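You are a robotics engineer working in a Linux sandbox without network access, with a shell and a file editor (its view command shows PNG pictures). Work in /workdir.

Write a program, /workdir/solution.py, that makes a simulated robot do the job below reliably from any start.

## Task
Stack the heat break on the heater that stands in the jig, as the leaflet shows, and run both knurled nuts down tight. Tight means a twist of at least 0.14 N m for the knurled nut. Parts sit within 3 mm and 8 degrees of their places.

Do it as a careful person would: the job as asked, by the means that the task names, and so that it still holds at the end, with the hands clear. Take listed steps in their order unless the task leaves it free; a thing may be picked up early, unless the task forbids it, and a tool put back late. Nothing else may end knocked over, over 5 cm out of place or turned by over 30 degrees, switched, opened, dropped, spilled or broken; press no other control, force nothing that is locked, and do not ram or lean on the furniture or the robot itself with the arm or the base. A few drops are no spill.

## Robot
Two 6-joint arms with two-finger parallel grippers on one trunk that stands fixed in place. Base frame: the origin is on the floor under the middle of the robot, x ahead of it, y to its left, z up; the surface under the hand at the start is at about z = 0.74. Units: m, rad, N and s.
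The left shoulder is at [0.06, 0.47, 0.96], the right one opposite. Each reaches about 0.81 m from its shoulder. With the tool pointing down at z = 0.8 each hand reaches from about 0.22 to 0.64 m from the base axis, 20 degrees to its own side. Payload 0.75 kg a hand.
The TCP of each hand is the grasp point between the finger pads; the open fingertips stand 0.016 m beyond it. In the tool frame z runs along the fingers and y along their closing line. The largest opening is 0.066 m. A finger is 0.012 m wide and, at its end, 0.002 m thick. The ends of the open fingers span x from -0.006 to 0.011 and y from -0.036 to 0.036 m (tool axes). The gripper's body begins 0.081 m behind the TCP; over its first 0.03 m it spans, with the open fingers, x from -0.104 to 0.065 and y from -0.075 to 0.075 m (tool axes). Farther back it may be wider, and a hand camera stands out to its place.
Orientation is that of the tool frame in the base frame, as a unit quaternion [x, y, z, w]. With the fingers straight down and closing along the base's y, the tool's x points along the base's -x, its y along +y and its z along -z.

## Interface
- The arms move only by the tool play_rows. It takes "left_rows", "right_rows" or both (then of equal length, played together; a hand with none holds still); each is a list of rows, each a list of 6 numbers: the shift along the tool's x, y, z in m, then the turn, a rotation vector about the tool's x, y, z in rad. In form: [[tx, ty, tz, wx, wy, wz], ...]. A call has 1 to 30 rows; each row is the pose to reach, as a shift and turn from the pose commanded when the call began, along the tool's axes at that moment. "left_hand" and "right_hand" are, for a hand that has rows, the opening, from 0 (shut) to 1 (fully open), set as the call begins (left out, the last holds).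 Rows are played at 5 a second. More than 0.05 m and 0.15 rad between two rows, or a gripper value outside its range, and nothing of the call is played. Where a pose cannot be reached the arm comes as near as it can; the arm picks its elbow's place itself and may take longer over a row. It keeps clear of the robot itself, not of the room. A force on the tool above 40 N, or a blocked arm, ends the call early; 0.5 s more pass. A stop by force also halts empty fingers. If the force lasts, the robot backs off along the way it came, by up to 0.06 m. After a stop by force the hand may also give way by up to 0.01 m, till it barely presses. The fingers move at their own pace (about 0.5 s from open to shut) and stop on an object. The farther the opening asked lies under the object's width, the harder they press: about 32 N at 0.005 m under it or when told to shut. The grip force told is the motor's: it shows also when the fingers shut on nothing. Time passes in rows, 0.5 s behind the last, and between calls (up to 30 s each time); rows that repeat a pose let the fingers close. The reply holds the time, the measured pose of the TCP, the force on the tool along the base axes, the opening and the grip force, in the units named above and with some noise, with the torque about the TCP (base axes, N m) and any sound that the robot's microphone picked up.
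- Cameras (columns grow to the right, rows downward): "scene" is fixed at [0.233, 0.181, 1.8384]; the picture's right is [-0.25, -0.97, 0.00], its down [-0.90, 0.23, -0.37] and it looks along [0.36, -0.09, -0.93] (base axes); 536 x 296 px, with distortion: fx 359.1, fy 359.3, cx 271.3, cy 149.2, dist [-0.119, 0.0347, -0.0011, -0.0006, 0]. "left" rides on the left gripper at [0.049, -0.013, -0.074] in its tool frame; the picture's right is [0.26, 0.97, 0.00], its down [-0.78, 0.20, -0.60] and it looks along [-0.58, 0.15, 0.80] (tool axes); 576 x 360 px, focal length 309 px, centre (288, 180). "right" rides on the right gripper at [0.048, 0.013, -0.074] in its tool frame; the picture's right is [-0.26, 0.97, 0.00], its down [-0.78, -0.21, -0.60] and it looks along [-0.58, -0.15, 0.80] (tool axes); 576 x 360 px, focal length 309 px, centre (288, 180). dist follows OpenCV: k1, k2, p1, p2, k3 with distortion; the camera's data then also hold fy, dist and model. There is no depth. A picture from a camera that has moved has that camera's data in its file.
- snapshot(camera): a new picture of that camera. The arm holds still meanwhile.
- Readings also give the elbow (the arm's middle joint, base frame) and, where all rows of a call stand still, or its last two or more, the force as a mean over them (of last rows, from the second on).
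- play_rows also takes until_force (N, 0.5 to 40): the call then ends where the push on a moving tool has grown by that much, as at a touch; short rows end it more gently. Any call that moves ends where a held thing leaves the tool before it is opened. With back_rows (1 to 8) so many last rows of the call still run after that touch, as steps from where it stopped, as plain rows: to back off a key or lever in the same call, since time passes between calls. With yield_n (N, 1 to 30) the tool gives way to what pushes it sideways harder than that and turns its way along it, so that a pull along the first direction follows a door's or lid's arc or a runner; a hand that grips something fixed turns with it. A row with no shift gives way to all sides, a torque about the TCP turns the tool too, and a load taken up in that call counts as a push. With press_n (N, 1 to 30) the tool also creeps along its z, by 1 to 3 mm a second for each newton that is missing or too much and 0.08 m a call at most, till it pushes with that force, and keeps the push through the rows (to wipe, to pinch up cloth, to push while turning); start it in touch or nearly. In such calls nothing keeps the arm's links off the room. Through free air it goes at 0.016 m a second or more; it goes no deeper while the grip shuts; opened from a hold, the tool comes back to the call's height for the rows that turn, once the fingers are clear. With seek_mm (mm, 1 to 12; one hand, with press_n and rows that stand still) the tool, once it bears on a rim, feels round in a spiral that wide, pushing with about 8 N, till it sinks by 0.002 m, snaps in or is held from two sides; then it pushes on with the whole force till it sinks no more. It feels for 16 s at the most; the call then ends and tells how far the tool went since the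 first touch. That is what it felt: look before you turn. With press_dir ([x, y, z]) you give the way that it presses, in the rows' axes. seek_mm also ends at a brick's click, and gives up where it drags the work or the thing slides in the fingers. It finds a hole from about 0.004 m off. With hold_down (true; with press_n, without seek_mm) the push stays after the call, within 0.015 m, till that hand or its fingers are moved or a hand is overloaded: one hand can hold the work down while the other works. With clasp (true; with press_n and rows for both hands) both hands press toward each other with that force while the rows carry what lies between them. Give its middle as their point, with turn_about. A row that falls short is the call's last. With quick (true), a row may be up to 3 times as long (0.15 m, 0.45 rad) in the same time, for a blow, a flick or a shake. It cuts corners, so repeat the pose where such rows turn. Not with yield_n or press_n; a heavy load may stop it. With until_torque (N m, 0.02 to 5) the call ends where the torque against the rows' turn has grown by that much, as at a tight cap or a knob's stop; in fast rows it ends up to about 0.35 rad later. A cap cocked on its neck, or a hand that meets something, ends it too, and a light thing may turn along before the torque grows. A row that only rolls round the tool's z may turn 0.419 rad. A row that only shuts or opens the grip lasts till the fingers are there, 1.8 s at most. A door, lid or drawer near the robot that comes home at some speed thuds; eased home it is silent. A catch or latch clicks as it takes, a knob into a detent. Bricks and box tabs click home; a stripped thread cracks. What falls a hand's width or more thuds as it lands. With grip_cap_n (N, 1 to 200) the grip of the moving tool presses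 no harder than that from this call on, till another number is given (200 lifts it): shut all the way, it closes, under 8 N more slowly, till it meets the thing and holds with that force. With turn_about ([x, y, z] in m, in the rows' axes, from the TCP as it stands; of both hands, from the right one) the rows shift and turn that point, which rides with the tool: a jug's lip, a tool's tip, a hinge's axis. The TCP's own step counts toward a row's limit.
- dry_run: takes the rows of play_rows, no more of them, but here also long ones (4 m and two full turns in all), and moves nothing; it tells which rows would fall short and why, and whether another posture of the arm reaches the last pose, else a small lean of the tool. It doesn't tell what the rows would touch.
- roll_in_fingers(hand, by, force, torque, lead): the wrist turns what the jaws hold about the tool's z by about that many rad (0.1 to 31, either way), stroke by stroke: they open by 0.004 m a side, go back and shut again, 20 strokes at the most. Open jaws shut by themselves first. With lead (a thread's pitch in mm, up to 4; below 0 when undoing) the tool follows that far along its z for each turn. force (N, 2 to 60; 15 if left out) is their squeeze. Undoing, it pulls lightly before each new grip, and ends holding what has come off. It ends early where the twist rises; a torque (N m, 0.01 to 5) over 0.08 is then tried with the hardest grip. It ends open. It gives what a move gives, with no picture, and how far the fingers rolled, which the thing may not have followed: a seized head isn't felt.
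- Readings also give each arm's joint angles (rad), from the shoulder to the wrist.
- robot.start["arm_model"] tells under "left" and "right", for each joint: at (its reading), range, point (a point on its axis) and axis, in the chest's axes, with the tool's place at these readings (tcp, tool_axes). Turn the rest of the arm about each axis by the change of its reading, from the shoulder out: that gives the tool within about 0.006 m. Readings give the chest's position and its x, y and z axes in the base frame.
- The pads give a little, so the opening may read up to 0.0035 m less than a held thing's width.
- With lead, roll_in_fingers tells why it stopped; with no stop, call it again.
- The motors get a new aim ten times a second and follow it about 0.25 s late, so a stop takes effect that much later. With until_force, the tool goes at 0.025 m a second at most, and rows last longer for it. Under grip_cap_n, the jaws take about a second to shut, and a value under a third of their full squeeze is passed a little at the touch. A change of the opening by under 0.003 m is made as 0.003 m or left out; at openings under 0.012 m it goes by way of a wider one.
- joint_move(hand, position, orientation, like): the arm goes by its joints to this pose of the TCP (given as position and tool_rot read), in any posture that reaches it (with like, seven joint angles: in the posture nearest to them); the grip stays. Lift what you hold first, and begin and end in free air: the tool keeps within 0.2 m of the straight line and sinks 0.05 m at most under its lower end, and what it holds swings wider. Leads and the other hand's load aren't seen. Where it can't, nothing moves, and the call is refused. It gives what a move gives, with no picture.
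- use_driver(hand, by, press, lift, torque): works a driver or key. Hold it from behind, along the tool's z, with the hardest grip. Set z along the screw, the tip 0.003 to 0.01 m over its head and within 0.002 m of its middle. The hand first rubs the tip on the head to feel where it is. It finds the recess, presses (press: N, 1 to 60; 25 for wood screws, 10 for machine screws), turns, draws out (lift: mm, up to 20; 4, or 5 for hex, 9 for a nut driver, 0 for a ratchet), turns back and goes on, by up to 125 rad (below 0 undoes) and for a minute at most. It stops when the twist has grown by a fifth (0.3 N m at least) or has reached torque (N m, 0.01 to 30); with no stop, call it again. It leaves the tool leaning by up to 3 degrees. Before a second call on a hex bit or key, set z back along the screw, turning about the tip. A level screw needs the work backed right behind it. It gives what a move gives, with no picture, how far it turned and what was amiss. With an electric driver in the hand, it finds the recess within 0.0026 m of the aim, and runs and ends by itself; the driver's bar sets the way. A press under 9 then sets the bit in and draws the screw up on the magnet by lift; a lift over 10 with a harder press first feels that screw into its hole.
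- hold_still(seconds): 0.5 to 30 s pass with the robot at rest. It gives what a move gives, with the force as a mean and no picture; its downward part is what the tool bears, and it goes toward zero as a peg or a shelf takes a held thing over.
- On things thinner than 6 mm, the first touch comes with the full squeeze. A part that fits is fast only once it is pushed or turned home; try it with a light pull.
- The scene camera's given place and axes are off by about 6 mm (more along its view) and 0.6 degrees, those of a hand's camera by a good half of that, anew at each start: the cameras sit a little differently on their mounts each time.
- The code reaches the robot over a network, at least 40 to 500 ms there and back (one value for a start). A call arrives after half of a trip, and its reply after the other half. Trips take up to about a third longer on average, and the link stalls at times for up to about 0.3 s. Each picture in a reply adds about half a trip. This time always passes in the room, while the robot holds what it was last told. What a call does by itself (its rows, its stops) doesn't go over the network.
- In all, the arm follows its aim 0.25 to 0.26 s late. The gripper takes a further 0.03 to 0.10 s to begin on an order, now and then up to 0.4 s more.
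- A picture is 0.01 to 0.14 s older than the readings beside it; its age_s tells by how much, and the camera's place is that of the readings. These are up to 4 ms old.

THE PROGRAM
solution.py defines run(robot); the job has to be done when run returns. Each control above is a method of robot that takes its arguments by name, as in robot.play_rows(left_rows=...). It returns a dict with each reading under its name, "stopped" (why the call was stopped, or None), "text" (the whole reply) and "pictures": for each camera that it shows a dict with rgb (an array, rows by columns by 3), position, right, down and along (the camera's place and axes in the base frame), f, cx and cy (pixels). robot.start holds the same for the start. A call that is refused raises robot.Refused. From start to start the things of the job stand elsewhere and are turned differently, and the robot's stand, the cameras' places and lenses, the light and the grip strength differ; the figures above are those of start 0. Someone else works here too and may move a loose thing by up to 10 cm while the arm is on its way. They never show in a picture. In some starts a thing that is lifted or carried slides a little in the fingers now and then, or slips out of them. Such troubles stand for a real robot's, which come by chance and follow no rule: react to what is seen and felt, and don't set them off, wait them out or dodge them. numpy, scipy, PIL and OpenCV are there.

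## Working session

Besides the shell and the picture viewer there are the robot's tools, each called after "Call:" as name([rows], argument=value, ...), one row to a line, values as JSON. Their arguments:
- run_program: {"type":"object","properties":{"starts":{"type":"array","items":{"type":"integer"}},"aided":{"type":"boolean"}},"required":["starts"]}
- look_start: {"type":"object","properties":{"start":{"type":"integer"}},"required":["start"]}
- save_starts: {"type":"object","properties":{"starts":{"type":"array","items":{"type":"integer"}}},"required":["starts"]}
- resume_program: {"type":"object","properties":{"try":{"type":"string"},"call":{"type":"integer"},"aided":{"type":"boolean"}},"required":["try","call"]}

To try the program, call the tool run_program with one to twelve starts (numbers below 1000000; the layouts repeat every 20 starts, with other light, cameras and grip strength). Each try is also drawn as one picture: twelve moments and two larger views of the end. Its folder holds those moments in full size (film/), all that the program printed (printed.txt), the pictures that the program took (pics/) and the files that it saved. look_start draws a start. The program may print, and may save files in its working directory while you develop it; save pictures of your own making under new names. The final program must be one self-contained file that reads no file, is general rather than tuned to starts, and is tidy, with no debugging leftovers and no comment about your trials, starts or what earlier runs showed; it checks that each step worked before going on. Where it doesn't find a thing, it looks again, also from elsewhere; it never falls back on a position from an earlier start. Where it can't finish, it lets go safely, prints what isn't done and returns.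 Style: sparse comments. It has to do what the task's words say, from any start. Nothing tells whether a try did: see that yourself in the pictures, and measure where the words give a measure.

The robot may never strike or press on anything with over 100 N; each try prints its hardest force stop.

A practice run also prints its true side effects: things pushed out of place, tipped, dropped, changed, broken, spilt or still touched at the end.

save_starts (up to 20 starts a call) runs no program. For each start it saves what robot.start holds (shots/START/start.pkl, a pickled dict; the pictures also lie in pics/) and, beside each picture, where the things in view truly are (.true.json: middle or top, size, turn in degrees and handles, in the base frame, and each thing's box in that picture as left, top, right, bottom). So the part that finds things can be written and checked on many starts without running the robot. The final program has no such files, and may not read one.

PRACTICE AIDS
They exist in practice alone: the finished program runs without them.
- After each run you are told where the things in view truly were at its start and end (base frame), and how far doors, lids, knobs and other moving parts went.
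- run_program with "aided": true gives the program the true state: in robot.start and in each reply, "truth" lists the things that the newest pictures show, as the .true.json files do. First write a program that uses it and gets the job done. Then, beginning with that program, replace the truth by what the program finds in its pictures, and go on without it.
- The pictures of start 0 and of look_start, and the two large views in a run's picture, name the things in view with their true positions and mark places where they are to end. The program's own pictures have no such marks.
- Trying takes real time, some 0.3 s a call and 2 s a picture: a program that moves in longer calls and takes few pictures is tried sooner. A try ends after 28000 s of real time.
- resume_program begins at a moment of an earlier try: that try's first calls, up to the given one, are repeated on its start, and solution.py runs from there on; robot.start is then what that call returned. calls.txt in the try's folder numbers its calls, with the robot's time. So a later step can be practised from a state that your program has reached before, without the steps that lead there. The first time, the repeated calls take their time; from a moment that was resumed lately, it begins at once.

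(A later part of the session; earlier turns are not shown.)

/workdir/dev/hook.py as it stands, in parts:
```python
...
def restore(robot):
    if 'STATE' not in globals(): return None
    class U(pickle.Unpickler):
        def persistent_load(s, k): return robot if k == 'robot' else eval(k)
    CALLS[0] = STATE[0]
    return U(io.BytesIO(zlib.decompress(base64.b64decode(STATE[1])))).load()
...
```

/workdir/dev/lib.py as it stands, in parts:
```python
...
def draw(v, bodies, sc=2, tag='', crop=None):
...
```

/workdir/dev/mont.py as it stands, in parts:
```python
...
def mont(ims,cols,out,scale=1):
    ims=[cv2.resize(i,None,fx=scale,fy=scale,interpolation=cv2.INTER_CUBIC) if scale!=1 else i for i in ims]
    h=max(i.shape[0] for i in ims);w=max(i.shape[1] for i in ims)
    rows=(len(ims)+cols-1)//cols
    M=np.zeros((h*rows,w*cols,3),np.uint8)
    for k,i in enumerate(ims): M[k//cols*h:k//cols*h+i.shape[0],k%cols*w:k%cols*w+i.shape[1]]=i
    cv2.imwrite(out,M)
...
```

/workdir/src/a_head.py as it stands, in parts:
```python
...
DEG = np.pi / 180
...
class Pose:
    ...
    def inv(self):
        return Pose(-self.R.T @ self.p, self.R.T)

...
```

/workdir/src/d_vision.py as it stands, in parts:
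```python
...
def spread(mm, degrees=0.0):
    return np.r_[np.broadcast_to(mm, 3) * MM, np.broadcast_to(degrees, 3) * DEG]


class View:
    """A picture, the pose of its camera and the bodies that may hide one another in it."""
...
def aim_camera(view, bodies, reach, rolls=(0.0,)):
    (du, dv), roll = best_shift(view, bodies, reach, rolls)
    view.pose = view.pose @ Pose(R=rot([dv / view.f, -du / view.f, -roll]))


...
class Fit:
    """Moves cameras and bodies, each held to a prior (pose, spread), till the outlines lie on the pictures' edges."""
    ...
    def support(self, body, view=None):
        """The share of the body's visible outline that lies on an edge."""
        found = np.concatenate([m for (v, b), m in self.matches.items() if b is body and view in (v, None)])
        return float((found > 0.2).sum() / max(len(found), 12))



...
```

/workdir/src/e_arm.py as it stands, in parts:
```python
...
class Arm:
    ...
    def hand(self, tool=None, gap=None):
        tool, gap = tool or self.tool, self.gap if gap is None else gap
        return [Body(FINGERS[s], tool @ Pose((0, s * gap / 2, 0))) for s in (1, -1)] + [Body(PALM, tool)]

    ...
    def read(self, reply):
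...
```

```bash
cd /workdir && cat dev/e11m.py dev/e12m.py dev/e13.py dev/hook.py dev/mk.py dev/lib.py dev/ov.py dev/t.py; ls runs runs/018_start7
```

```text
def swing(a, poses, **o):
    path = [a.joints_for(p) for p in poses]
    assert all(q is not None for q in path), 'reach'
    a.follow(path, **o)
def ft(a): return np.array(a.reply[a.side + '_ft_force']), np.array(a.reply[a.side + '_torque']), 'g', a.gap / MM, a.reply[a.side + '_grip_force'], 't', a.reply['time_s'], int(time.time() - T0)
T0 = time.time()
def main(robot):
    c = restore(robot); L, R = c.arms
    part = c.parts[12]; pin = LONG_STUDS[1]; top = pin.z1; part.solids = NUT.solids
    R.glide(c.hold_at(part, pin, top - 6 * MM, 43.08 * DEG), .01, free=False)
    part.arm = None; R.grip(30 * MM)
    R.glide(R.tool + UP * .025, .08); R.glide(c.porch(R), .15, right_hand=1.0); c.watch(R)
    a = L; Z = [38.3 * MM]
    seats = {p: c.heater.pose.inv() @ p.pose for p in c.parts if p.seated}
    def sync():
        for p, s in seats.items(): p.pose = c.heater.pose @ s
        part.pose = c.heater.pose @ Pose(np.r_[pin.at, Z[0]])
    sync()
    def look(tag):
        vs = [c.view(L), c.view(R)]
        G = Body(HEATER + [t.moved(s.p) for p, s in seats.items() for t in p.solids], c.heater.pose)
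        f = Fit(vs, [G], {G: (upright(G.pose.p, G.pose.yaw), spread(2, (.3, .3, 1))), vs[1]: (vs[1].pose, spread(.6, .12))}, (4, 2.5, 1.5, 1))
        c.heater.pose = G.pose; sync()
        g = Fit(vs, [part], {part: (part.pose, spread((.3, .3, 1), (.1, .1, 0)))}, (2.5, 1.5, 1, .7))
        Z[0] = c.off(part, pin)[2] * MM
        say(' ', tag, [overlay(v, [G, part], tag) for v in vs], f.support(G), g.support(part), 'H', (G.pose.p - [.554, -.008, .9022]) / MM, G.pose.yaw / DEG, 'nut', c.off(part, pin)[:3],
            [(x['centre'], x['yaw'], x['tilt']) for x in robot.truth if 'heater' in x['name'] or 'nut' in x['name'] and x['centre'][2] > .9])
        sync()
    h0 = a.toward(part.pose.p)
    P = lambda h, z=10: pinching(part.pose.p + UP * z * MM, h0 + h, TILT)
    w = max(x for x in np.arange(20, 56, 2) * DEG if all((q := a.joints_for(P(s * x))) is not None and q[2] > .62 for s in (1, -1)))
    say('w', w / DEG)
    a.glide(P(w, 35), .12, False, left_hand=31 / 66); a.glide(P(w), .05); look('ready')
    def stroke(F, step, pieces=1):
        hs = np.linspace(w, -w, int(2 * w / step) + 2); o = dict(quick=True) if step > .14 else {}
        for i, x in enumerate(np.array_split(hs[1:], pieces)):
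            swing(a, [P(w)] * 2 * (i == 0) + [P(h) for h in x] + [P(x[-1])] * (pieces > 1), free=False, left_hand=13 / 66, grip_cap_n=F, **o)
            say('cw', F, (bearing(a.tool.R[:, 2]) - h0 - x[-1]) / DEG, (a.tool(PINCH) - P(0)(PINCH)) / MM, *ft(a))
        swing(a, [P(h) for h in hs[::-1]], free=False, left_hand=31 / 66, **o)
        say('   back', (a.tool(PINCH) - P(0)(PINCH)) / MM)
    for k in range(30):
        stroke(12, .12 if k < 2 else .2 if k < 6 or k > 9 else .27)
        if k % 2:
            z = Z[0]; look('s%d' % k); checkpoint(c, 'k')
            if Z[0] < 34.6 * MM: break
    for F in (10, 10, 10, 10, 10, 10, 18, 200):
        stroke(F, .12, 3); look('t'); checkpoint(c, 't')
def swing(a, poses, **o):
    path = [a.joints_for(p) for p in poses]
    assert all(q is not None for q in path), 'reach'
    a.follow(path, **o)
def ft(a): return np.array(a.reply[a.side + '_ft_force']), np.array(a.reply[a.side + '_torque']), 'g', a.gap / MM, a.reply[a.side + '_grip_force'], 't', a.reply['time_s'], int(time.time() - T0)
T0 = time.time()
def main(robot):
    c = restore(robot); L, R = c.arms
    part = c.parts[12]; pin = LONG_STUDS[1]; top = pin.z1; part.solids = NUT.solids
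    a = L; Z = [34.1 * MM]
    seats = {p: c.heater.pose.inv() @ p.pose for p in c.parts if p.seated}
    def sync():
        for p, s in seats.items(): p.pose = c.heater.pose @ s
        part.pose = c.heater.pose @ Pose(np.r_[pin.at, Z[0]])
    sync()
    def look(tag):
        vs = [c.view(L), c.view(R)]
        G = Body(HEATER + [t.moved(s.p) for p, s in seats.items() for t in p.solids], c.heater.pose)
        f = Fit(vs, [G], {G: (upright(G.pose.p, G.pose.yaw), spread(2, (.3, .3, 1))), vs[1]: (vs[1].pose, spread(.6, .12))}, (4, 2.5, 1.5, 1))
        c.heater.pose = G.pose; sync()
        g = Fit(vs, [part], {part: (part.pose, spread((.3, .3, 1), (.1, .1, 0)))}, (2.5, 1.5, 1, .7))
        Z[0] = c.off(part, pin)[2] * MM
        say(' ', tag, [overlay(v, [G, part], tag) for v in vs], f.support(G), g.support(part), 'H', (G.pose.p - [.554, -.008, .9022]) / MM, G.pose.yaw / DEG, 'nut', c.off(part, pin)[:3],
            [(x['centre'], x['yaw'], x['tilt']) for x in robot.truth if 'heater' in x['name'] or 'nut' in x['name'] and x['centre'][2] > .9])
        sync()
    h0 = a.toward(part.pose.p)
    P = lambda h, z=10: pinching(part.pose.p + UP * z * MM, h0 + h, TILT)
    w = max(x for x in np.arange(20, 56, 2) * DEG if all((q := a.joints_for(P(s * x))) is not None and q[2] > .62 for s in (1, -1)))
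    say('w', w / DEG)

    def yaw():
        robot.snapshot(camera='left')
        return [x['yaw'] for x in robot.truth if 'heater' in x['name'] or 'nut' in x['name'] and x['centre'][2] > .9]
    def tau():
        pose, axes, points = a.chain(a.q); J = np.r_[np.cross(axes, pose.p - points).T, axes.T]
        return J.T @ np.r_[a.reply['left_ft_force'], a.reply['left_torque']]
    def back():
        c.read(robot.play_rows(left_rows=[[0] * 6], left_hand=31 / 66))
        h = bearing(a.tool.R[:, 2]) - h0
        swing(a, [P(x) for x in np.linspace(h, w, int(abs(w - h) / .19) + 2)], free=False, quick=True)
    def stroke(F, tq, end=None):
        hs = np.linspace(w, -w if end is None else end, 15)
        try: swing(a, [P(w)] * 2 + [P(h) for h in hs], free=False, left_hand=0.1, grip_cap_n=F, until_torque=tq)
        except Interrupted as e: say('STOP', e)
        say('cw', F, tq, (bearing(a.tool.R[:, 2]) - h0) / DEG, *ft(a), yaw()); say('   ', [l for l in a.reply['text'].split('\n') if not l.startswith(('left_', 'right_', 'chest'))])
        back()
    say(yaw()); say([x for x in robot.truth if 'nut' in x['name']])
    stroke(200, .1); stroke(200, .16, -15 * DEG)
    a.grip(0, 200)
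    for h in np.arange(w, -w, -4 * DEG):
        swing(a, [P(h + 2 * DEG * (h < w)), P(h)], free=False)
        t0 = np.array(a.reply['left_torque'])
        c.read(robot.hold_still(seconds=.5))
        say((bearing(a.tool.R[:, 2]) - h0) / DEG, t0, *ft(a)[:5], tau(), yaw())
    say(a.reply['text'])
    back()
    for tq in (.16, .2, .3, .5): stroke(200, tq)
    look('end')
def main(robot):
    say(time.time())
    c = Cell(robot); V = []
    def home(a): return Pose(a.shoulder.p + [.22, a.sign * .14, .12], hand_axes(a.sign * 20 * DEG, 0))
    for a in c.arms: a.glide(home(a), .2, False)
    S = c.view(); say(c.find_board([S]), c.board.pose.p, c.board.pose.yaw / DEG)
    for a in c.arms:
        own = c.board.pose([0, -a.sign * 0.17, 0]); H = c.heater.pose([0, 0, 0.015])
        for pt, d, h, t, r in ((c.board.pose([0, -a.sign * .08, 0]), .45, 0, 0, 0), (own, .34, 10, -10, 35), (own, .3, -25, -15, -35), (own, .36, 10, 25, 140), (H, .24, 10, 60, 130), (H, .25, 0, 15, 0), (H, .18, 0, 38, 0), (own, .25, 0, 15, 0)):
            T = a.looking_at(pt, d, a.toward(pt) + a.sign * h * DEG, t * DEG, a.sign * r * DEG)
            if a.joints_for(T) is None: say('skip', d, h, t, r); continue
            a.glide(T, 0.2, False); p0 = a.camera; v = c.sight(a); V += [(a.side, a.q, x) for x in v]
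            say(a.side, T.p, len(v), *[((x.pose - p0)[:3] / MM, (x.pose - p0)[3:] / DEG) for x in v])
        a.glide(home(a), .2, False)
    checkpoint((c, V, S), 'surveyed')
    say(time.time())
# ---- dev hooks
import pickle, time, traceback
np.set_printoptions(precision=2, suppress=True, linewidth=200)
OUT = []
LOG = []
LAGS = []
def say(*a):
    OUT.append(' '.join(' '.join(str(x).split()) if isinstance(x, np.ndarray) else '%.2f' % x if isinstance(x, float) else str(x) for x in a))
_learn = Lag.learn
def learn(self, load, way, moved, lag):
    LAGS.append((id(self), load, way, moved, lag, self.expected(load, way))); _learn(self, load, way, moved, lag)
Lag.learn = learn
def overlay(view, bodies, tag):
    uv = [view.project(b.pose(view.outline(b)[0])).astype(np.float32) for b in bodies]
    LOG.append(dict(tag=tag, png=cv2.imencode('.png', view.rgb[:, :, ::-1].astype(np.uint8))[1], uv=uv, pose=(view.pose.p, view.pose.R), f=view.f,
                    bodies=[(getattr(getattr(b, 'kind', None), 'name', None), b.pose.p, b.pose.R) for b in bodies]))
    return len(LOG) - 1
def finish():
    pickle.dump(dict(log=LOG, lags=LAGS), open('dbg.pkl', 'wb'))
    open('out.txt', 'w').write('\n'.join(OUT) + '\n')
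import io, base64, zlib
CALLS = [0]
CHECK = {}
class Counted:
    def __init__(s, robot): s._r = robot; s.start = robot.start; s.Refused = robot.Refused; s.truth = None
    def __getattr__(s, n):
        f = getattr(s._r, n)
        def g(**k):
            CALLS[0] += 1
            r = f(**k)
            if r.get('truth'): s.truth = r['truth']
            t = r.get('text', '')
            if n != 'snapshot':
                extra = [l for l in t.split('\n') if l and not l.startswith(('left_', 'right_', 'time_s', 'chest'))]
                if r.get('stopped') or any('sound' in l or 'heard' in l for l in extra): say('  !call', CALLS[0], n, r.get('stopped'), '|'.join(extra)[:400])
            return r
        return g
class Pk(pickle.Pickler):
    def persistent_id(s, o):
        if isinstance(o, Counted): return 'robot'
        if isinstance(o, type) and globals().get(o.__name__) is o and o.__module__ == __name__: return o.__name__
        if isinstance(o, (Kind, Tube)):
            for k, v in globals().items():
                if v is o: return k
            if o in PINS: return 'PINS[%d]' % PINS.index(o)
def checkpoint(obj, tag):
    b = io.BytesIO(); Pk(b).dump(obj); CHECK[CALLS[0]] = b.getvalue(); say('CHECK', CALLS[0], tag)
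def restore(robot):
    if 'STATE' not in globals(): return None
    class U(pickle.Unpickler):
        def persistent_load(s, k): return robot if k == 'robot' else eval(k)
    CALLS[0] = STATE[0]
    return U(io.BytesIO(zlib.decompress(base64.b64decode(STATE[1])))).load()
def finish():
    pickle.dump(dict(log=LOG, lags=LAGS, check=CHECK, extra=globals().get('EXTRA')), open('dbg.pkl', 'wb'))
    open('out.txt', 'w').write('\n'.join(OUT) + '\n')
def run(robot):
    try: main(Counted(robot))
    except Exception: say(traceback.format_exc())
    finish()
def _vget(s):
    d = dict(s.__dict__); d['rgb'] = cv2.imencode('.png', s.rgb.astype(np.uint8))[1]; del d['tones']; return d
def _vset(s, d):
    s.__dict__.update(d); s.rgb = cv2.imdecode(d['rgb'], 1).astype(np.float32); r, g, b = cv2.split(s.rgb)
    s.tones = cv2.merge([0.3 * r + 0.55 * g + 0.15 * b, 0.9 * (r - g), 0.9 * ((r + g) / 2 - b)])
View.__getstate__, View.__setstate__ = _vget, _vset
import sys,glob,pickle,base64,zlib
# usage: mk.py experiment.py [RUNFOLDER CALL]
s=''.join(open(f).read() for f in sorted(glob.glob('/workdir/src/[a-y]_*.py')))+open('/workdir/dev/hook.py').read()+open(sys.argv[1]).read()
if len(sys.argv)>2:
    c=pickle.load(open(glob.glob(f'/workdir/runs/{sys.argv[2]}*/dbg.pkl')[0],'rb'))['check'][int(sys.argv[3])]
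    s+='\nSTATE=(%s,%r)\n'%(sys.argv[3],base64.b64encode(zlib.compress(c)))
open('/workdir/solution.py','w').write(s)
compile(s,'s','exec')
import glob,sys
sys.path.insert(0,'/workdir/dev')
exec(''.join(open(f).read() for f in sorted(glob.glob('/workdir/src/[a-y]_*.py')))+open('/workdir/dev/hook.py').read())
from mont import mont
def draw(v, bodies, sc=2, tag='', crop=None):
    im=cv2.resize(v.rgb[:,:,::-1].astype(np.uint8),None,fx=sc,fy=sc,interpolation=cv2.INTER_CUBIC)
    for k,b in enumerate(bodies):
        for u in (v.project(b.pose(v.outline(b)[0]))+.5)*sc-.5: cv2.circle(im,(int(round(u[0])),int(round(u[1]))),0 if sc<2.5 else 1,(0,255,255) if k==len(bodies)-1 else (255,0,255),-1)
    if crop:
        c=v.project(bodies[-1].pose.p)*sc; w=int(crop*sc)
        x=int(np.clip(c[0]-w/2,0,im.shape[1]-w));y=int(np.clip(c[1]-w/2,0,im.shape[0]-w));im=im[y:y+w,x:x+w].copy()
    cv2.putText(im,str(tag),(3,12),0,0.45,(0,255,255),1)
    return im
import pickle,glob,cv2,numpy as np,sys
sys.path.insert(0,'/workdir/dev')
from mont import mont
# usage: ov.py RUN cols scale "[idx]" [cropw croph] ; crop is centred on last body's outline; pictures are turned upright
D=pickle.load(open(glob.glob(f'/workdir/runs/{int(sys.argv[1]):03d}_*/dbg.pkl')[0],'rb'))['log']
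cols=int(sys.argv[2]);sc=float(sys.argv[3]);ims=[]
for i in eval(sys.argv[4]):
    d=D[i];im=cv2.imdecode(d['png'],1);im=(255*(im/255.)**.75).astype(np.uint8)
    im=cv2.resize(im,None,fx=sc,fy=sc,interpolation=cv2.INTER_CUBIC)
    for k,uv in enumerate(d['uv']):
        for u in (uv+.5)*sc-.5: cv2.circle(im,(int(round(u[0])),int(round(u[1]))),0 if sc<2.5 else 1,(0,255,255) if k==len(d['uv'])-1 else (255,0,255),-1)
    if len(sys.argv)>5:
        w,h=int(int(sys.argv[5])*sc),int(int(sys.argv[6])*sc)
        c=d['uv'][-1].mean(0)*sc if len(d['uv']) and len(d['uv'][-1]) else np.array([288,100])*sc
        x=int(np.clip(c[0]-w/2,0,im.shape[1]-w));y=int(np.clip(c[1]-h/2,0,im.shape[0]-h));im=im[y:y+h,x:x+w]
    im=im[::-1,::-1].copy();cv2.putText(im,f"{i} {d['tag']}",(3,12),0,0.45,(0,255,255),1);ims.append(im)
mont(ims,cols,'/workdir/pics/m.png')
exec(open('/workdir/dev/lib.py').read())
class Rb: start=pickle.load(open('/workdir/shots/1/start.pkl','rb'))
c=Cell(Rb); c.board.pose=Pose([.544,-.008,.75]); c.heater.pose=c.board.pose@HEATER_IN_JIG
ob=np.vstack([c.board.cloud(),c.heater.cloud()])
def home(a): return Pose(a.shoulder.p + [.22, a.sign * .14, .12], hand_axes(a.sign * 20 * DEG, 0))
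for a in c.arms:
    q0=a.joints_for(home(a)); print(a.sign,home(a).p,q0)
    own = c.board.pose([0, -a.sign * 0.17, 0]); H = c.heater.pose([0, 0, 0.015])
    for pt, d, h, t, r in ((c.board.pose([0, -a.sign * .08, 0]), .45, 0, 0, 0), (own, .3, 20, -15, 35), (own, .3, -25, -15, -35), (own, .36, 10, 25, 140), (H, .24, 10, 60, 130), (H, .25, 0, 15, 0), (H, .18, 0, 38, 0), (own, .25, 0, 15, 0)):
        T = a.looking_at(pt, d, a.toward(pt) + a.sign * h * DEG, t * DEG, a.sign * r * DEG); q=a.joints_for(T)
        print(T.p,q,q is not None and min(a.clearance(a.tool_at(q0+(q-q0)*s),.066,ob) for s in np.linspace(0,1,20)))
        if q is not None:q0=q
runs:
002_start1
003_start4
004_start4
005_start4
006_start4
007_start4
008_start4
009_start4
010_start1
010_start6
010_start9
011_start1
012_start1
013_start1
014_start1
015_start1
016_start1
017_start1
018_start0
018_start10
018_start11
018_start12
018_start13
018_start14
018_start15
018_start2
018_start3
018_start5
018_start7
018_start8

runs/018_start7:
calls.txt
dbg.pkl
film
film.png
out.txt
pics
printed.txt
solution.py
```

```bash
cd /workdir && for s in 7 11 12 13 0; do echo == $s; cat runs/018_start$s/out.txt; done; cat runs/018_start7/printed.txt | head -30; cat runs/018_start7/calls.txt | head -10
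```

```text
== 7
1798964642.78
True [ 0.54 -0.02 0.75] -0.03
left [0.34 0.15 1.04] 1 (array([-5.06, -6.49, 12.32]), array([ 1.49,  1.64, -0.38]))
left [0.41 0.11 0.97] 1 (array([-1.09, -4.68,  0.91]), array([-0.19,  0.03,  0.09]))
left [0.48 0.2 0.94] 1 (array([2.05, 3.58, 0.43]), array([-0.19,  0.03,  0.04]))
left [0.52 0.07 1. ] 1 (array([-2.2 ,  2.88, -0.11]), array([ 0.05, -0.05, -0.05]))
left [ 0.47 -0. 1.04] 1 (array([ 0.06, -1.17,  0.3 ]), array([ 0.16, -0.06, -0.  ]))
left [0.45 0.04 1.01] 1 (array([-0.36,  0.5 , -0.57]), array([-0.04, -0.07,  0.05]))
left [0.48 0.02 0.94] 1 (array([-0.41, -0.23, -0.98]), array([ 0.  , -0.01, -0.01]))
left [0.43 0.19 0.84] 1 (array([-0.3 ,  0.33, -0.62]), array([-0.04,  0.02, -0.06]))
right [ 0.34 -0.19 1.04] 0
right [ 0.42 -0.14 0.96] 0
right [ 0.47 -0.24 0.94] 0
right [ 0.53 -0.11 1.01] 0
right [ 0.47 -0.04 1.04] 1 (array([  6.45, -21.42,  -2.39]), array([ 2.23,  3.06, -1.95]))
right [ 0.44 -0.09 1.02] 1 (array([ 3.71, -5.09,  0.27]), array([0.4 , 0.83, 0.82]))
right [ 0.48 -0.07 0.94] 1 (array([3.78, 1.15, 1.63]), array([-0.05, -0.09, -0.41]))
right [ 0.41 -0.23 0.85] 1 (array([-0.67,  0.02, -1.83]), array([ 0.09,  0.19, -0.01]))
CHECK 43 surveyed
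1798964739.12
== 11
1798964652.80
True [ 0.54 -0.02 0.75] -0.29
left [0.34 0.15 1.04] 1 (array([-1.93, -4.29,  2.09]), array([-1.69,  2.27,  4.5 ]))
left [0.42 0.11 0.96] 1 (array([-4.33, -4.44,  2.17]), array([ 0.52, -0.18, -0.18]))
left [0.47 0.2 0.94] 1 (array([0.87, 1.47, 0.37]), array([-0.22, -0.02, -0.18]))
left [0.53 0.07 1.01] 1 (array([1.62, 0.01, 0.44]), array([-0.  ,  0.18,  0.1 ]))
left [0.48 0. 1.04] 1 (array([-0.67,  0.17, -0.21]), array([ 0.03, -0.01,  0.18]))
left [0.44 0.04 1.01] 1 (array([-0.38, -0.32, -0.68]), array([-0.03,  0.09, -0.11]))
left [0.48 0.02 0.94] 1 (array([ 0.43,  0.13, -0.11]), array([-0.03,  0.04, -0.12]))
left [0.42 0.19 0.85] 1 (array([ 0.25,  1.09, -0.17]), array([-0.18,  0.1 ,  0.05]))
right [ 0.34 -0.19 1.04] 0
right [ 0.42 -0.14 0.96] 0
right [ 0.47 -0.24 0.94] 0
right [ 0.53 -0.11 1.01] 0
right [ 0.47 -0.04 1.04] 1 (array([ -2.8 , -12.89,  -4.53]), array([-2.62, -0.26,  1.02]))
right [ 0.44 -0.09 1.01] 1 (array([1.94, 6.38, 3.73]), array([ 0.23,  0.05, -0.01]))
right [ 0.48 -0.07 0.93] 1 (array([ 1.49,  0.12, -0.22]), array([0.04, 0.04, 0.2 ]))
right [ 0.42 -0.24 0.84] 1 (array([ 1.47,  1.01, -1.25]), array([ 0.01,  0.05, -0.1 ]))
CHECK 43 surveyed
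1798964750.56
== 12
1798964642.84
True [ 0.53 -0.02 0.75] 0.10
left [0.33 0.16 1.04] 0
left [0.4 0.11 0.96] 1 (array([-14.24,  -6.66,  -7.53]), array([ 2.01, -0.97,  1.12]))
left [0.46 0.21 0.94] 1 (array([ 2.04, -5.6 , -0.86]), array([ 0.37,  0.39, -0.11]))
left [0.51 0.07 1.01] 0
left [0.45 0. 1.05] 1 (array([ 0.32, -7.01, -0.79]), array([ 0.61, -1.16,  0.44]))
left [0.42 0.06 1.02] 1 (array([-0.49, -0.01, -0.45]), array([-0.  , -0.11, -0.01]))
left [0.46 0.04 0.94] 1 (array([ 0.13, -0.52,  0.02]), array([-0.03, -0.04, -0.11]))
left [0.4 0.2 0.85] 1 (array([ 0.67,  0.94, -0.01]), array([-0.18,  0.21, -0.07]))
right [ 0.33 -0.19 1.04] 0
right [ 0.4 -0.14 0.96] 1 (array([-22.52,  -5.49,   7.51]), array([ 1.71,  0.72, -1.51]))
right [ 0.46 -0.24 0.94] 1 (array([-0.25, -3.02,  0.41]), array([ 0.01, -0.24, -0.06]))
right [ 0.51 -0.11 1.01] 1 (array([ 1.82, -4.39,  1.6 ]), array([0.51, 0.09, 0.05]))
right [ 0.45 -0.04 1.04] 1 (array([-2.48, -0.1 ,  0.21]), array([-0.05,  0.  , -0.01]))
right [ 0.43 -0.08 1.01] 1 (array([-0.27,  0.01, -0.54]), array([ 0.13, -0.01,  0.03]))
right [ 0.47 -0.07 0.94] 1 (array([-0.06,  0.1 , -0.44]), array([-0.01, -0.04,  0.02]))
right [ 0.41 -0.23 0.85] 1 (array([ 0.25,  0.47, -1.  ]), array([-0.1 ,  0.01, -0.04]))
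CHECK 43 surveyed
1798964732.18
== 13
1798964652.10
True [ 0.56 -0.02 0.75] 0.97
left [0.36 0.15 1.04] 1 (array([15.05, -5.35,  3.07]), array([-0.62,  3.6 ,  2.48]))
left [0.43 0.11 0.96] 1 (array([-0.16,  0.27,  1.57]), array([ 0.12, -0.04, -0.04]))
left [0.48 0.21 0.94] 1 (array([1.39, 1.51, 0.25]), array([-0.14,  0.01, -0.17]))
left [0.54 0.07 1.01] 1 (array([ 1.12, -0.85,  0.54]), array([-0.04, -0.05,  0.04]))
left [0.49 0. 1.04] 1 (array([-0.64, -1.4 , -0.29]), array([ 0.05, -0.25, -0.16]))
left [0.46 0.05 1.01] 1 (array([ 0.28, -0.62,  0.15]), array([-0.  ,  0.07, -0.05]))
left [0.49 0.03 0.94] 1 (array([ 0.39, -0.32, -0.27]), array([-0.05,  0.04, -0.09]))
left [0.43 0.2 0.85] 1 (array([-0.57,  0.95, -0.22]), array([-0.06,  0.05, -0.  ]))
right [ 0.36 -0.18 1.04] 0
right [ 0.44 -0.14 0.96] 0
right [ 0.49 -0.24 0.94] 0
right [ 0.55 -0.11 1.01] 1 (array([12.42, -9.13, 10.59]), array([ 1.79,  0.42, -2.18]))
right [ 0.48 -0.04 1.04] 1 (array([-7.69, -7.47, -0.52]), array([0.3 , 0.74, 0.75]))
right [ 0.46 -0.08 1.01] 1 (array([1.81, 4.15, 0.65]), array([-0.01, -0.62, -0.12]))
right [ 0.5 -0.06 0.94] 1 (array([ 1.17, -0.35, -0.2 ]), array([-0.04, -0.08, -0.14]))
right [ 0.44 -0.22 0.84] 1 (array([ 1.4 , -0.31,  0.58]), array([ 0.  ,  0.02, -0.1 ]))
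CHECK 43 surveyed
1798964738.92
== 0
1798964642.69
True [ 0.54 -0. 0.75] -0.27
left [0.34 0.17 1.04] 1 (array([-6.51, 11.67, -2.2 ]), array([ 2.44, -0.42,  1.3 ]))
left [0.41 0.12 0.96] 1 (array([-3.62, -3.98,  1.31]), array([ 0.18, -0.2 ,  0.05]))
left [0.47 0.22 0.94] 1 (array([1.23, 0.58, 0.85]), array([-0.12,  0.12, -0.05]))
left [0.53 0.09 1.01] 1 (array([2.67, 0.43, 0.75]), array([0.06, 0.3 , 0.07]))
left [0.47 0.02 1.04] 1 (array([ 0.12, -0.68,  0.32]), array([ 0.06, -0.  ,  0.04]))
left [0.44 0.07 1.02] 1 (array([-0.09, -0.25, -0.46]), array([-0.05,  0.02, -0.06]))
left [0.48 0.05 0.94] 1 (array([ 0.11, -0.65, -0.13]), array([-0.04,  0.02,  0.01]))
left [0.42 0.21 0.85] 1 (array([ 0.08,  0.26, -0.38]), array([-0.04,  0.02, -0.08]))
right [ 0.34 -0.17 1.04] 1 (array([-12.64,  12.07,   6.58]), array([ 0.33, -2.02, -1.55]))
right [ 0.41 -0.13 0.96] 1 (array([-1.24,  0.27, -1.54]), array([-0.01, -0.17,  0.01]))
right [ 0.47 -0.22 0.94] 1 (array([ 2.72, -0.92, -0.77]), array([ 0.22,  0.23, -0.08]))
right [ 0.53 -0.09 1. ] 1 (array([-0.12, -1.86,  0.39]), array([0.13, 0.1 , 0.01]))
right [ 0.47 -0.02 1.04] 1 (array([-0.88, -0.63, -0.35]), array([-0.02, -0.01, -0.18]))
right [ 0.44 -0.07 1.01] 1 (array([ 0.01,  0.56, -0.18]), array([0.05, 0.12, 0.04]))
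right [ 0.48 -0.05 0.93] 1 (array([ 0.17,  0.02, -0.34]), array([0.02, 0.05, 0.1 ]))
right [ 0.42 -0.21 0.84] 1 (array([-0.17,  0.25,  0.08]), array([-0.04,  0.07, -0.05]))
CHECK 43 surveyed
1798964719.12
1 0.9 s joint_move
2 4.4 s play_rows
3 5.4 s joint_move
4 8.3 s play_rows
5 8.6 s snapshot
6 13.6 s play_rows
7 13.9 s snapshot
8 18.8 s play_rows
9 19.2 s snapshot
10 22.6 s play_rows
```

View /workdir/start0/pics/000_scene.png

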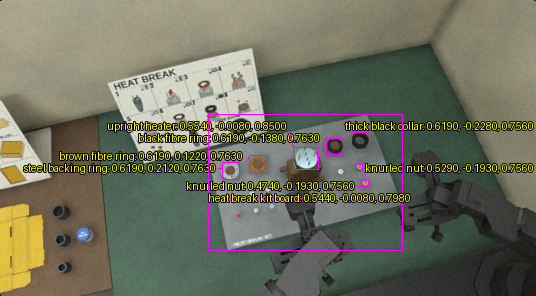

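```bash
cd /workdir && ls runs/018_start7/pics | head -50; cat dev/mont.py; cat > dev/t2.py <<'EOF'
exec(open('/workdir/dev/lib.py').read())
import json
ims=[]
for s in (7,11,13,12):
    fs=sorted(glob.glob(f'/workdir/runs/018_start{s}/pics/*_right.png'))
    for f in fs[1:4]:
        im=cv2.imread(f); cv2.putText(im,f'{s} {f[-13:]}',(3,12),0,.45,(0,255,255),1); ims.append(im)
mont(ims,3,'/workdir/pics/m.png')
EOF
python3 dev/t2.py
```

```text
000_left.json
000_left.png
000_right.json
000_right.png
000_scene.json
000_scene.png
006_scene.json
006_scene.png
008_left.json
008_left.png
011_left.json
011_left.png
014_left.json
014_left.png
018_left.json
018_left.png
021_left.json
021_left.png
025_left.json
025_left.png
028_left.json
028_left.png
030_left.json
030_left.png
034_right.json
034_right.png
037_right.json
037_right.png
040_right.json
040_right.png
044_right.json
044_right.png
047_right.json
047_right.png
051_right.json
051_right.png
054_right.json
054_right.png
056_right.json
056_right.png
import sys,cv2,numpy as np,os
def mont(ims,cols,out,scale=1):
    ims=[cv2.resize(i,None,fx=scale,fy=scale,interpolation=cv2.INTER_CUBIC) if scale!=1 else i for i in ims]
    h=max(i.shape[0] for i in ims);w=max(i.shape[1] for i in ims)
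    rows=(len(ims)+cols-1)//cols
    M=np.zeros((h*rows,w*cols,3),np.uint8)
    for k,i in enumerate(ims): M[k//cols*h:k//cols*h+i.shape[0],k%cols*w:k%cols*w+i.shape[1]]=i
    cv2.imwrite(out,M)
if __name__=='__main__':
    out,cols,scale=sys.argv[1],int(sys.argv[2]),float(sys.argv[3])
    ims=[]
    for f in sys.argv[4:]:
        i=cv2.imread(f);cv2.putText(i,os.path.basename(f)[:-4],(3,12),0,0.4,(0,255,255),1);ims.append(i)
    mont(ims,cols,out,scale)
```

View /workdir/pics/m.png

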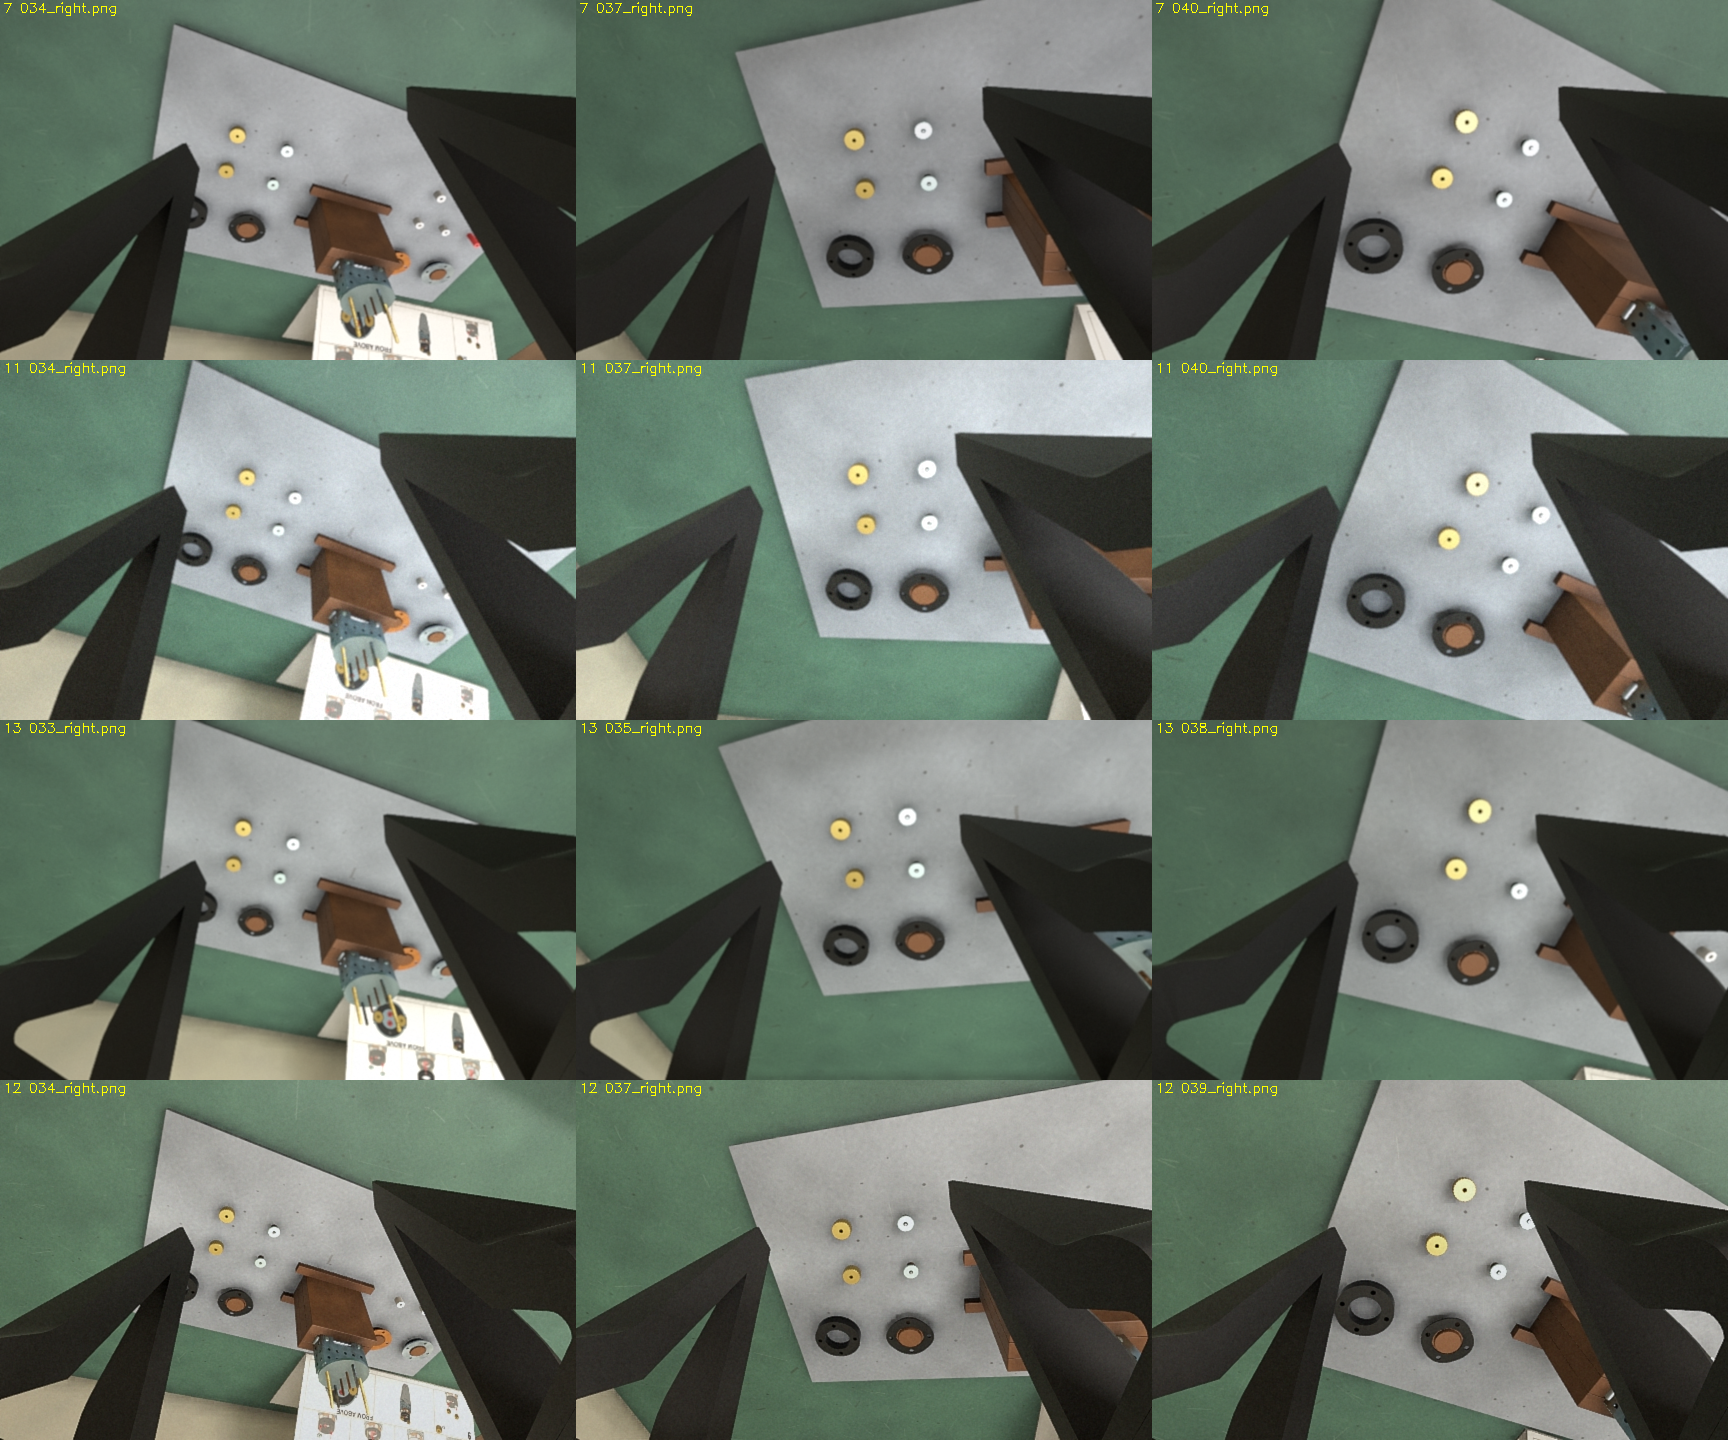

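```bash
cd /workdir && cat >> dev/lib.py <<'EOF'
import json
def load(run, call=None):
    global STATE
    D = pickle.load(open(glob.glob(f'/workdir/runs/{run}/dbg.pkl')[0], 'rb'))['check']
    STATE = (0, base64.b64encode(zlib.compress(D[call or max(D)], 1)))
    return restore(None)
def picture(f):
    d = json.load(open(f[:-3] + 'json')); d['rgb'] = cv2.imread(f)[:, :, ::-1]; return d
EOF
cat runs/018_start7/pics/034_right.json; echo; cat > dev/t2.py <<'EOF'
exec(open('/workdir/dev/lib.py').read())
ims=[]
for s in (7,11,13,12):
    c,V,S=load(f'018_start{s}')
    a=c.arms[1]
    for f in sorted(glob.glob(f'/workdir/runs/018_start{s}/pics/*_right.png'))[1:4]:
        v=View(picture(f)); T=v.pose@a.mount.inv(); kit=[c.board,c.heater]
        v.bodies=kit+a.hand(T,.066)[:2]
        aim_camera(v,kit,70,np.arange(-8,9)*DEG)
        fit=Fit([v],kit,{v:(v.pose,spread(15,4))},(6,4,2.5,1.5,1,.7))
        ims.append(draw(v,kit[::-1],1,'%d %.2f %.2f'%(s,fit.support(c.board),fit.support(c.heater))))
mont(ims,3,'/workdir/pics/m.png')
EOF
python3 dev/t2.py
```

```text
{"position": [0.2928, -0.2063, 1.1106], "right": [-0.3816, 0.9244, 0.0003], "down": [0.7418, 0.3061, 0.5967], "along": [0.5515, 0.2279, -0.8024], "f": 309.4, "cx": 288.0, "cy": 180.0, "age_s": 0.11}
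```

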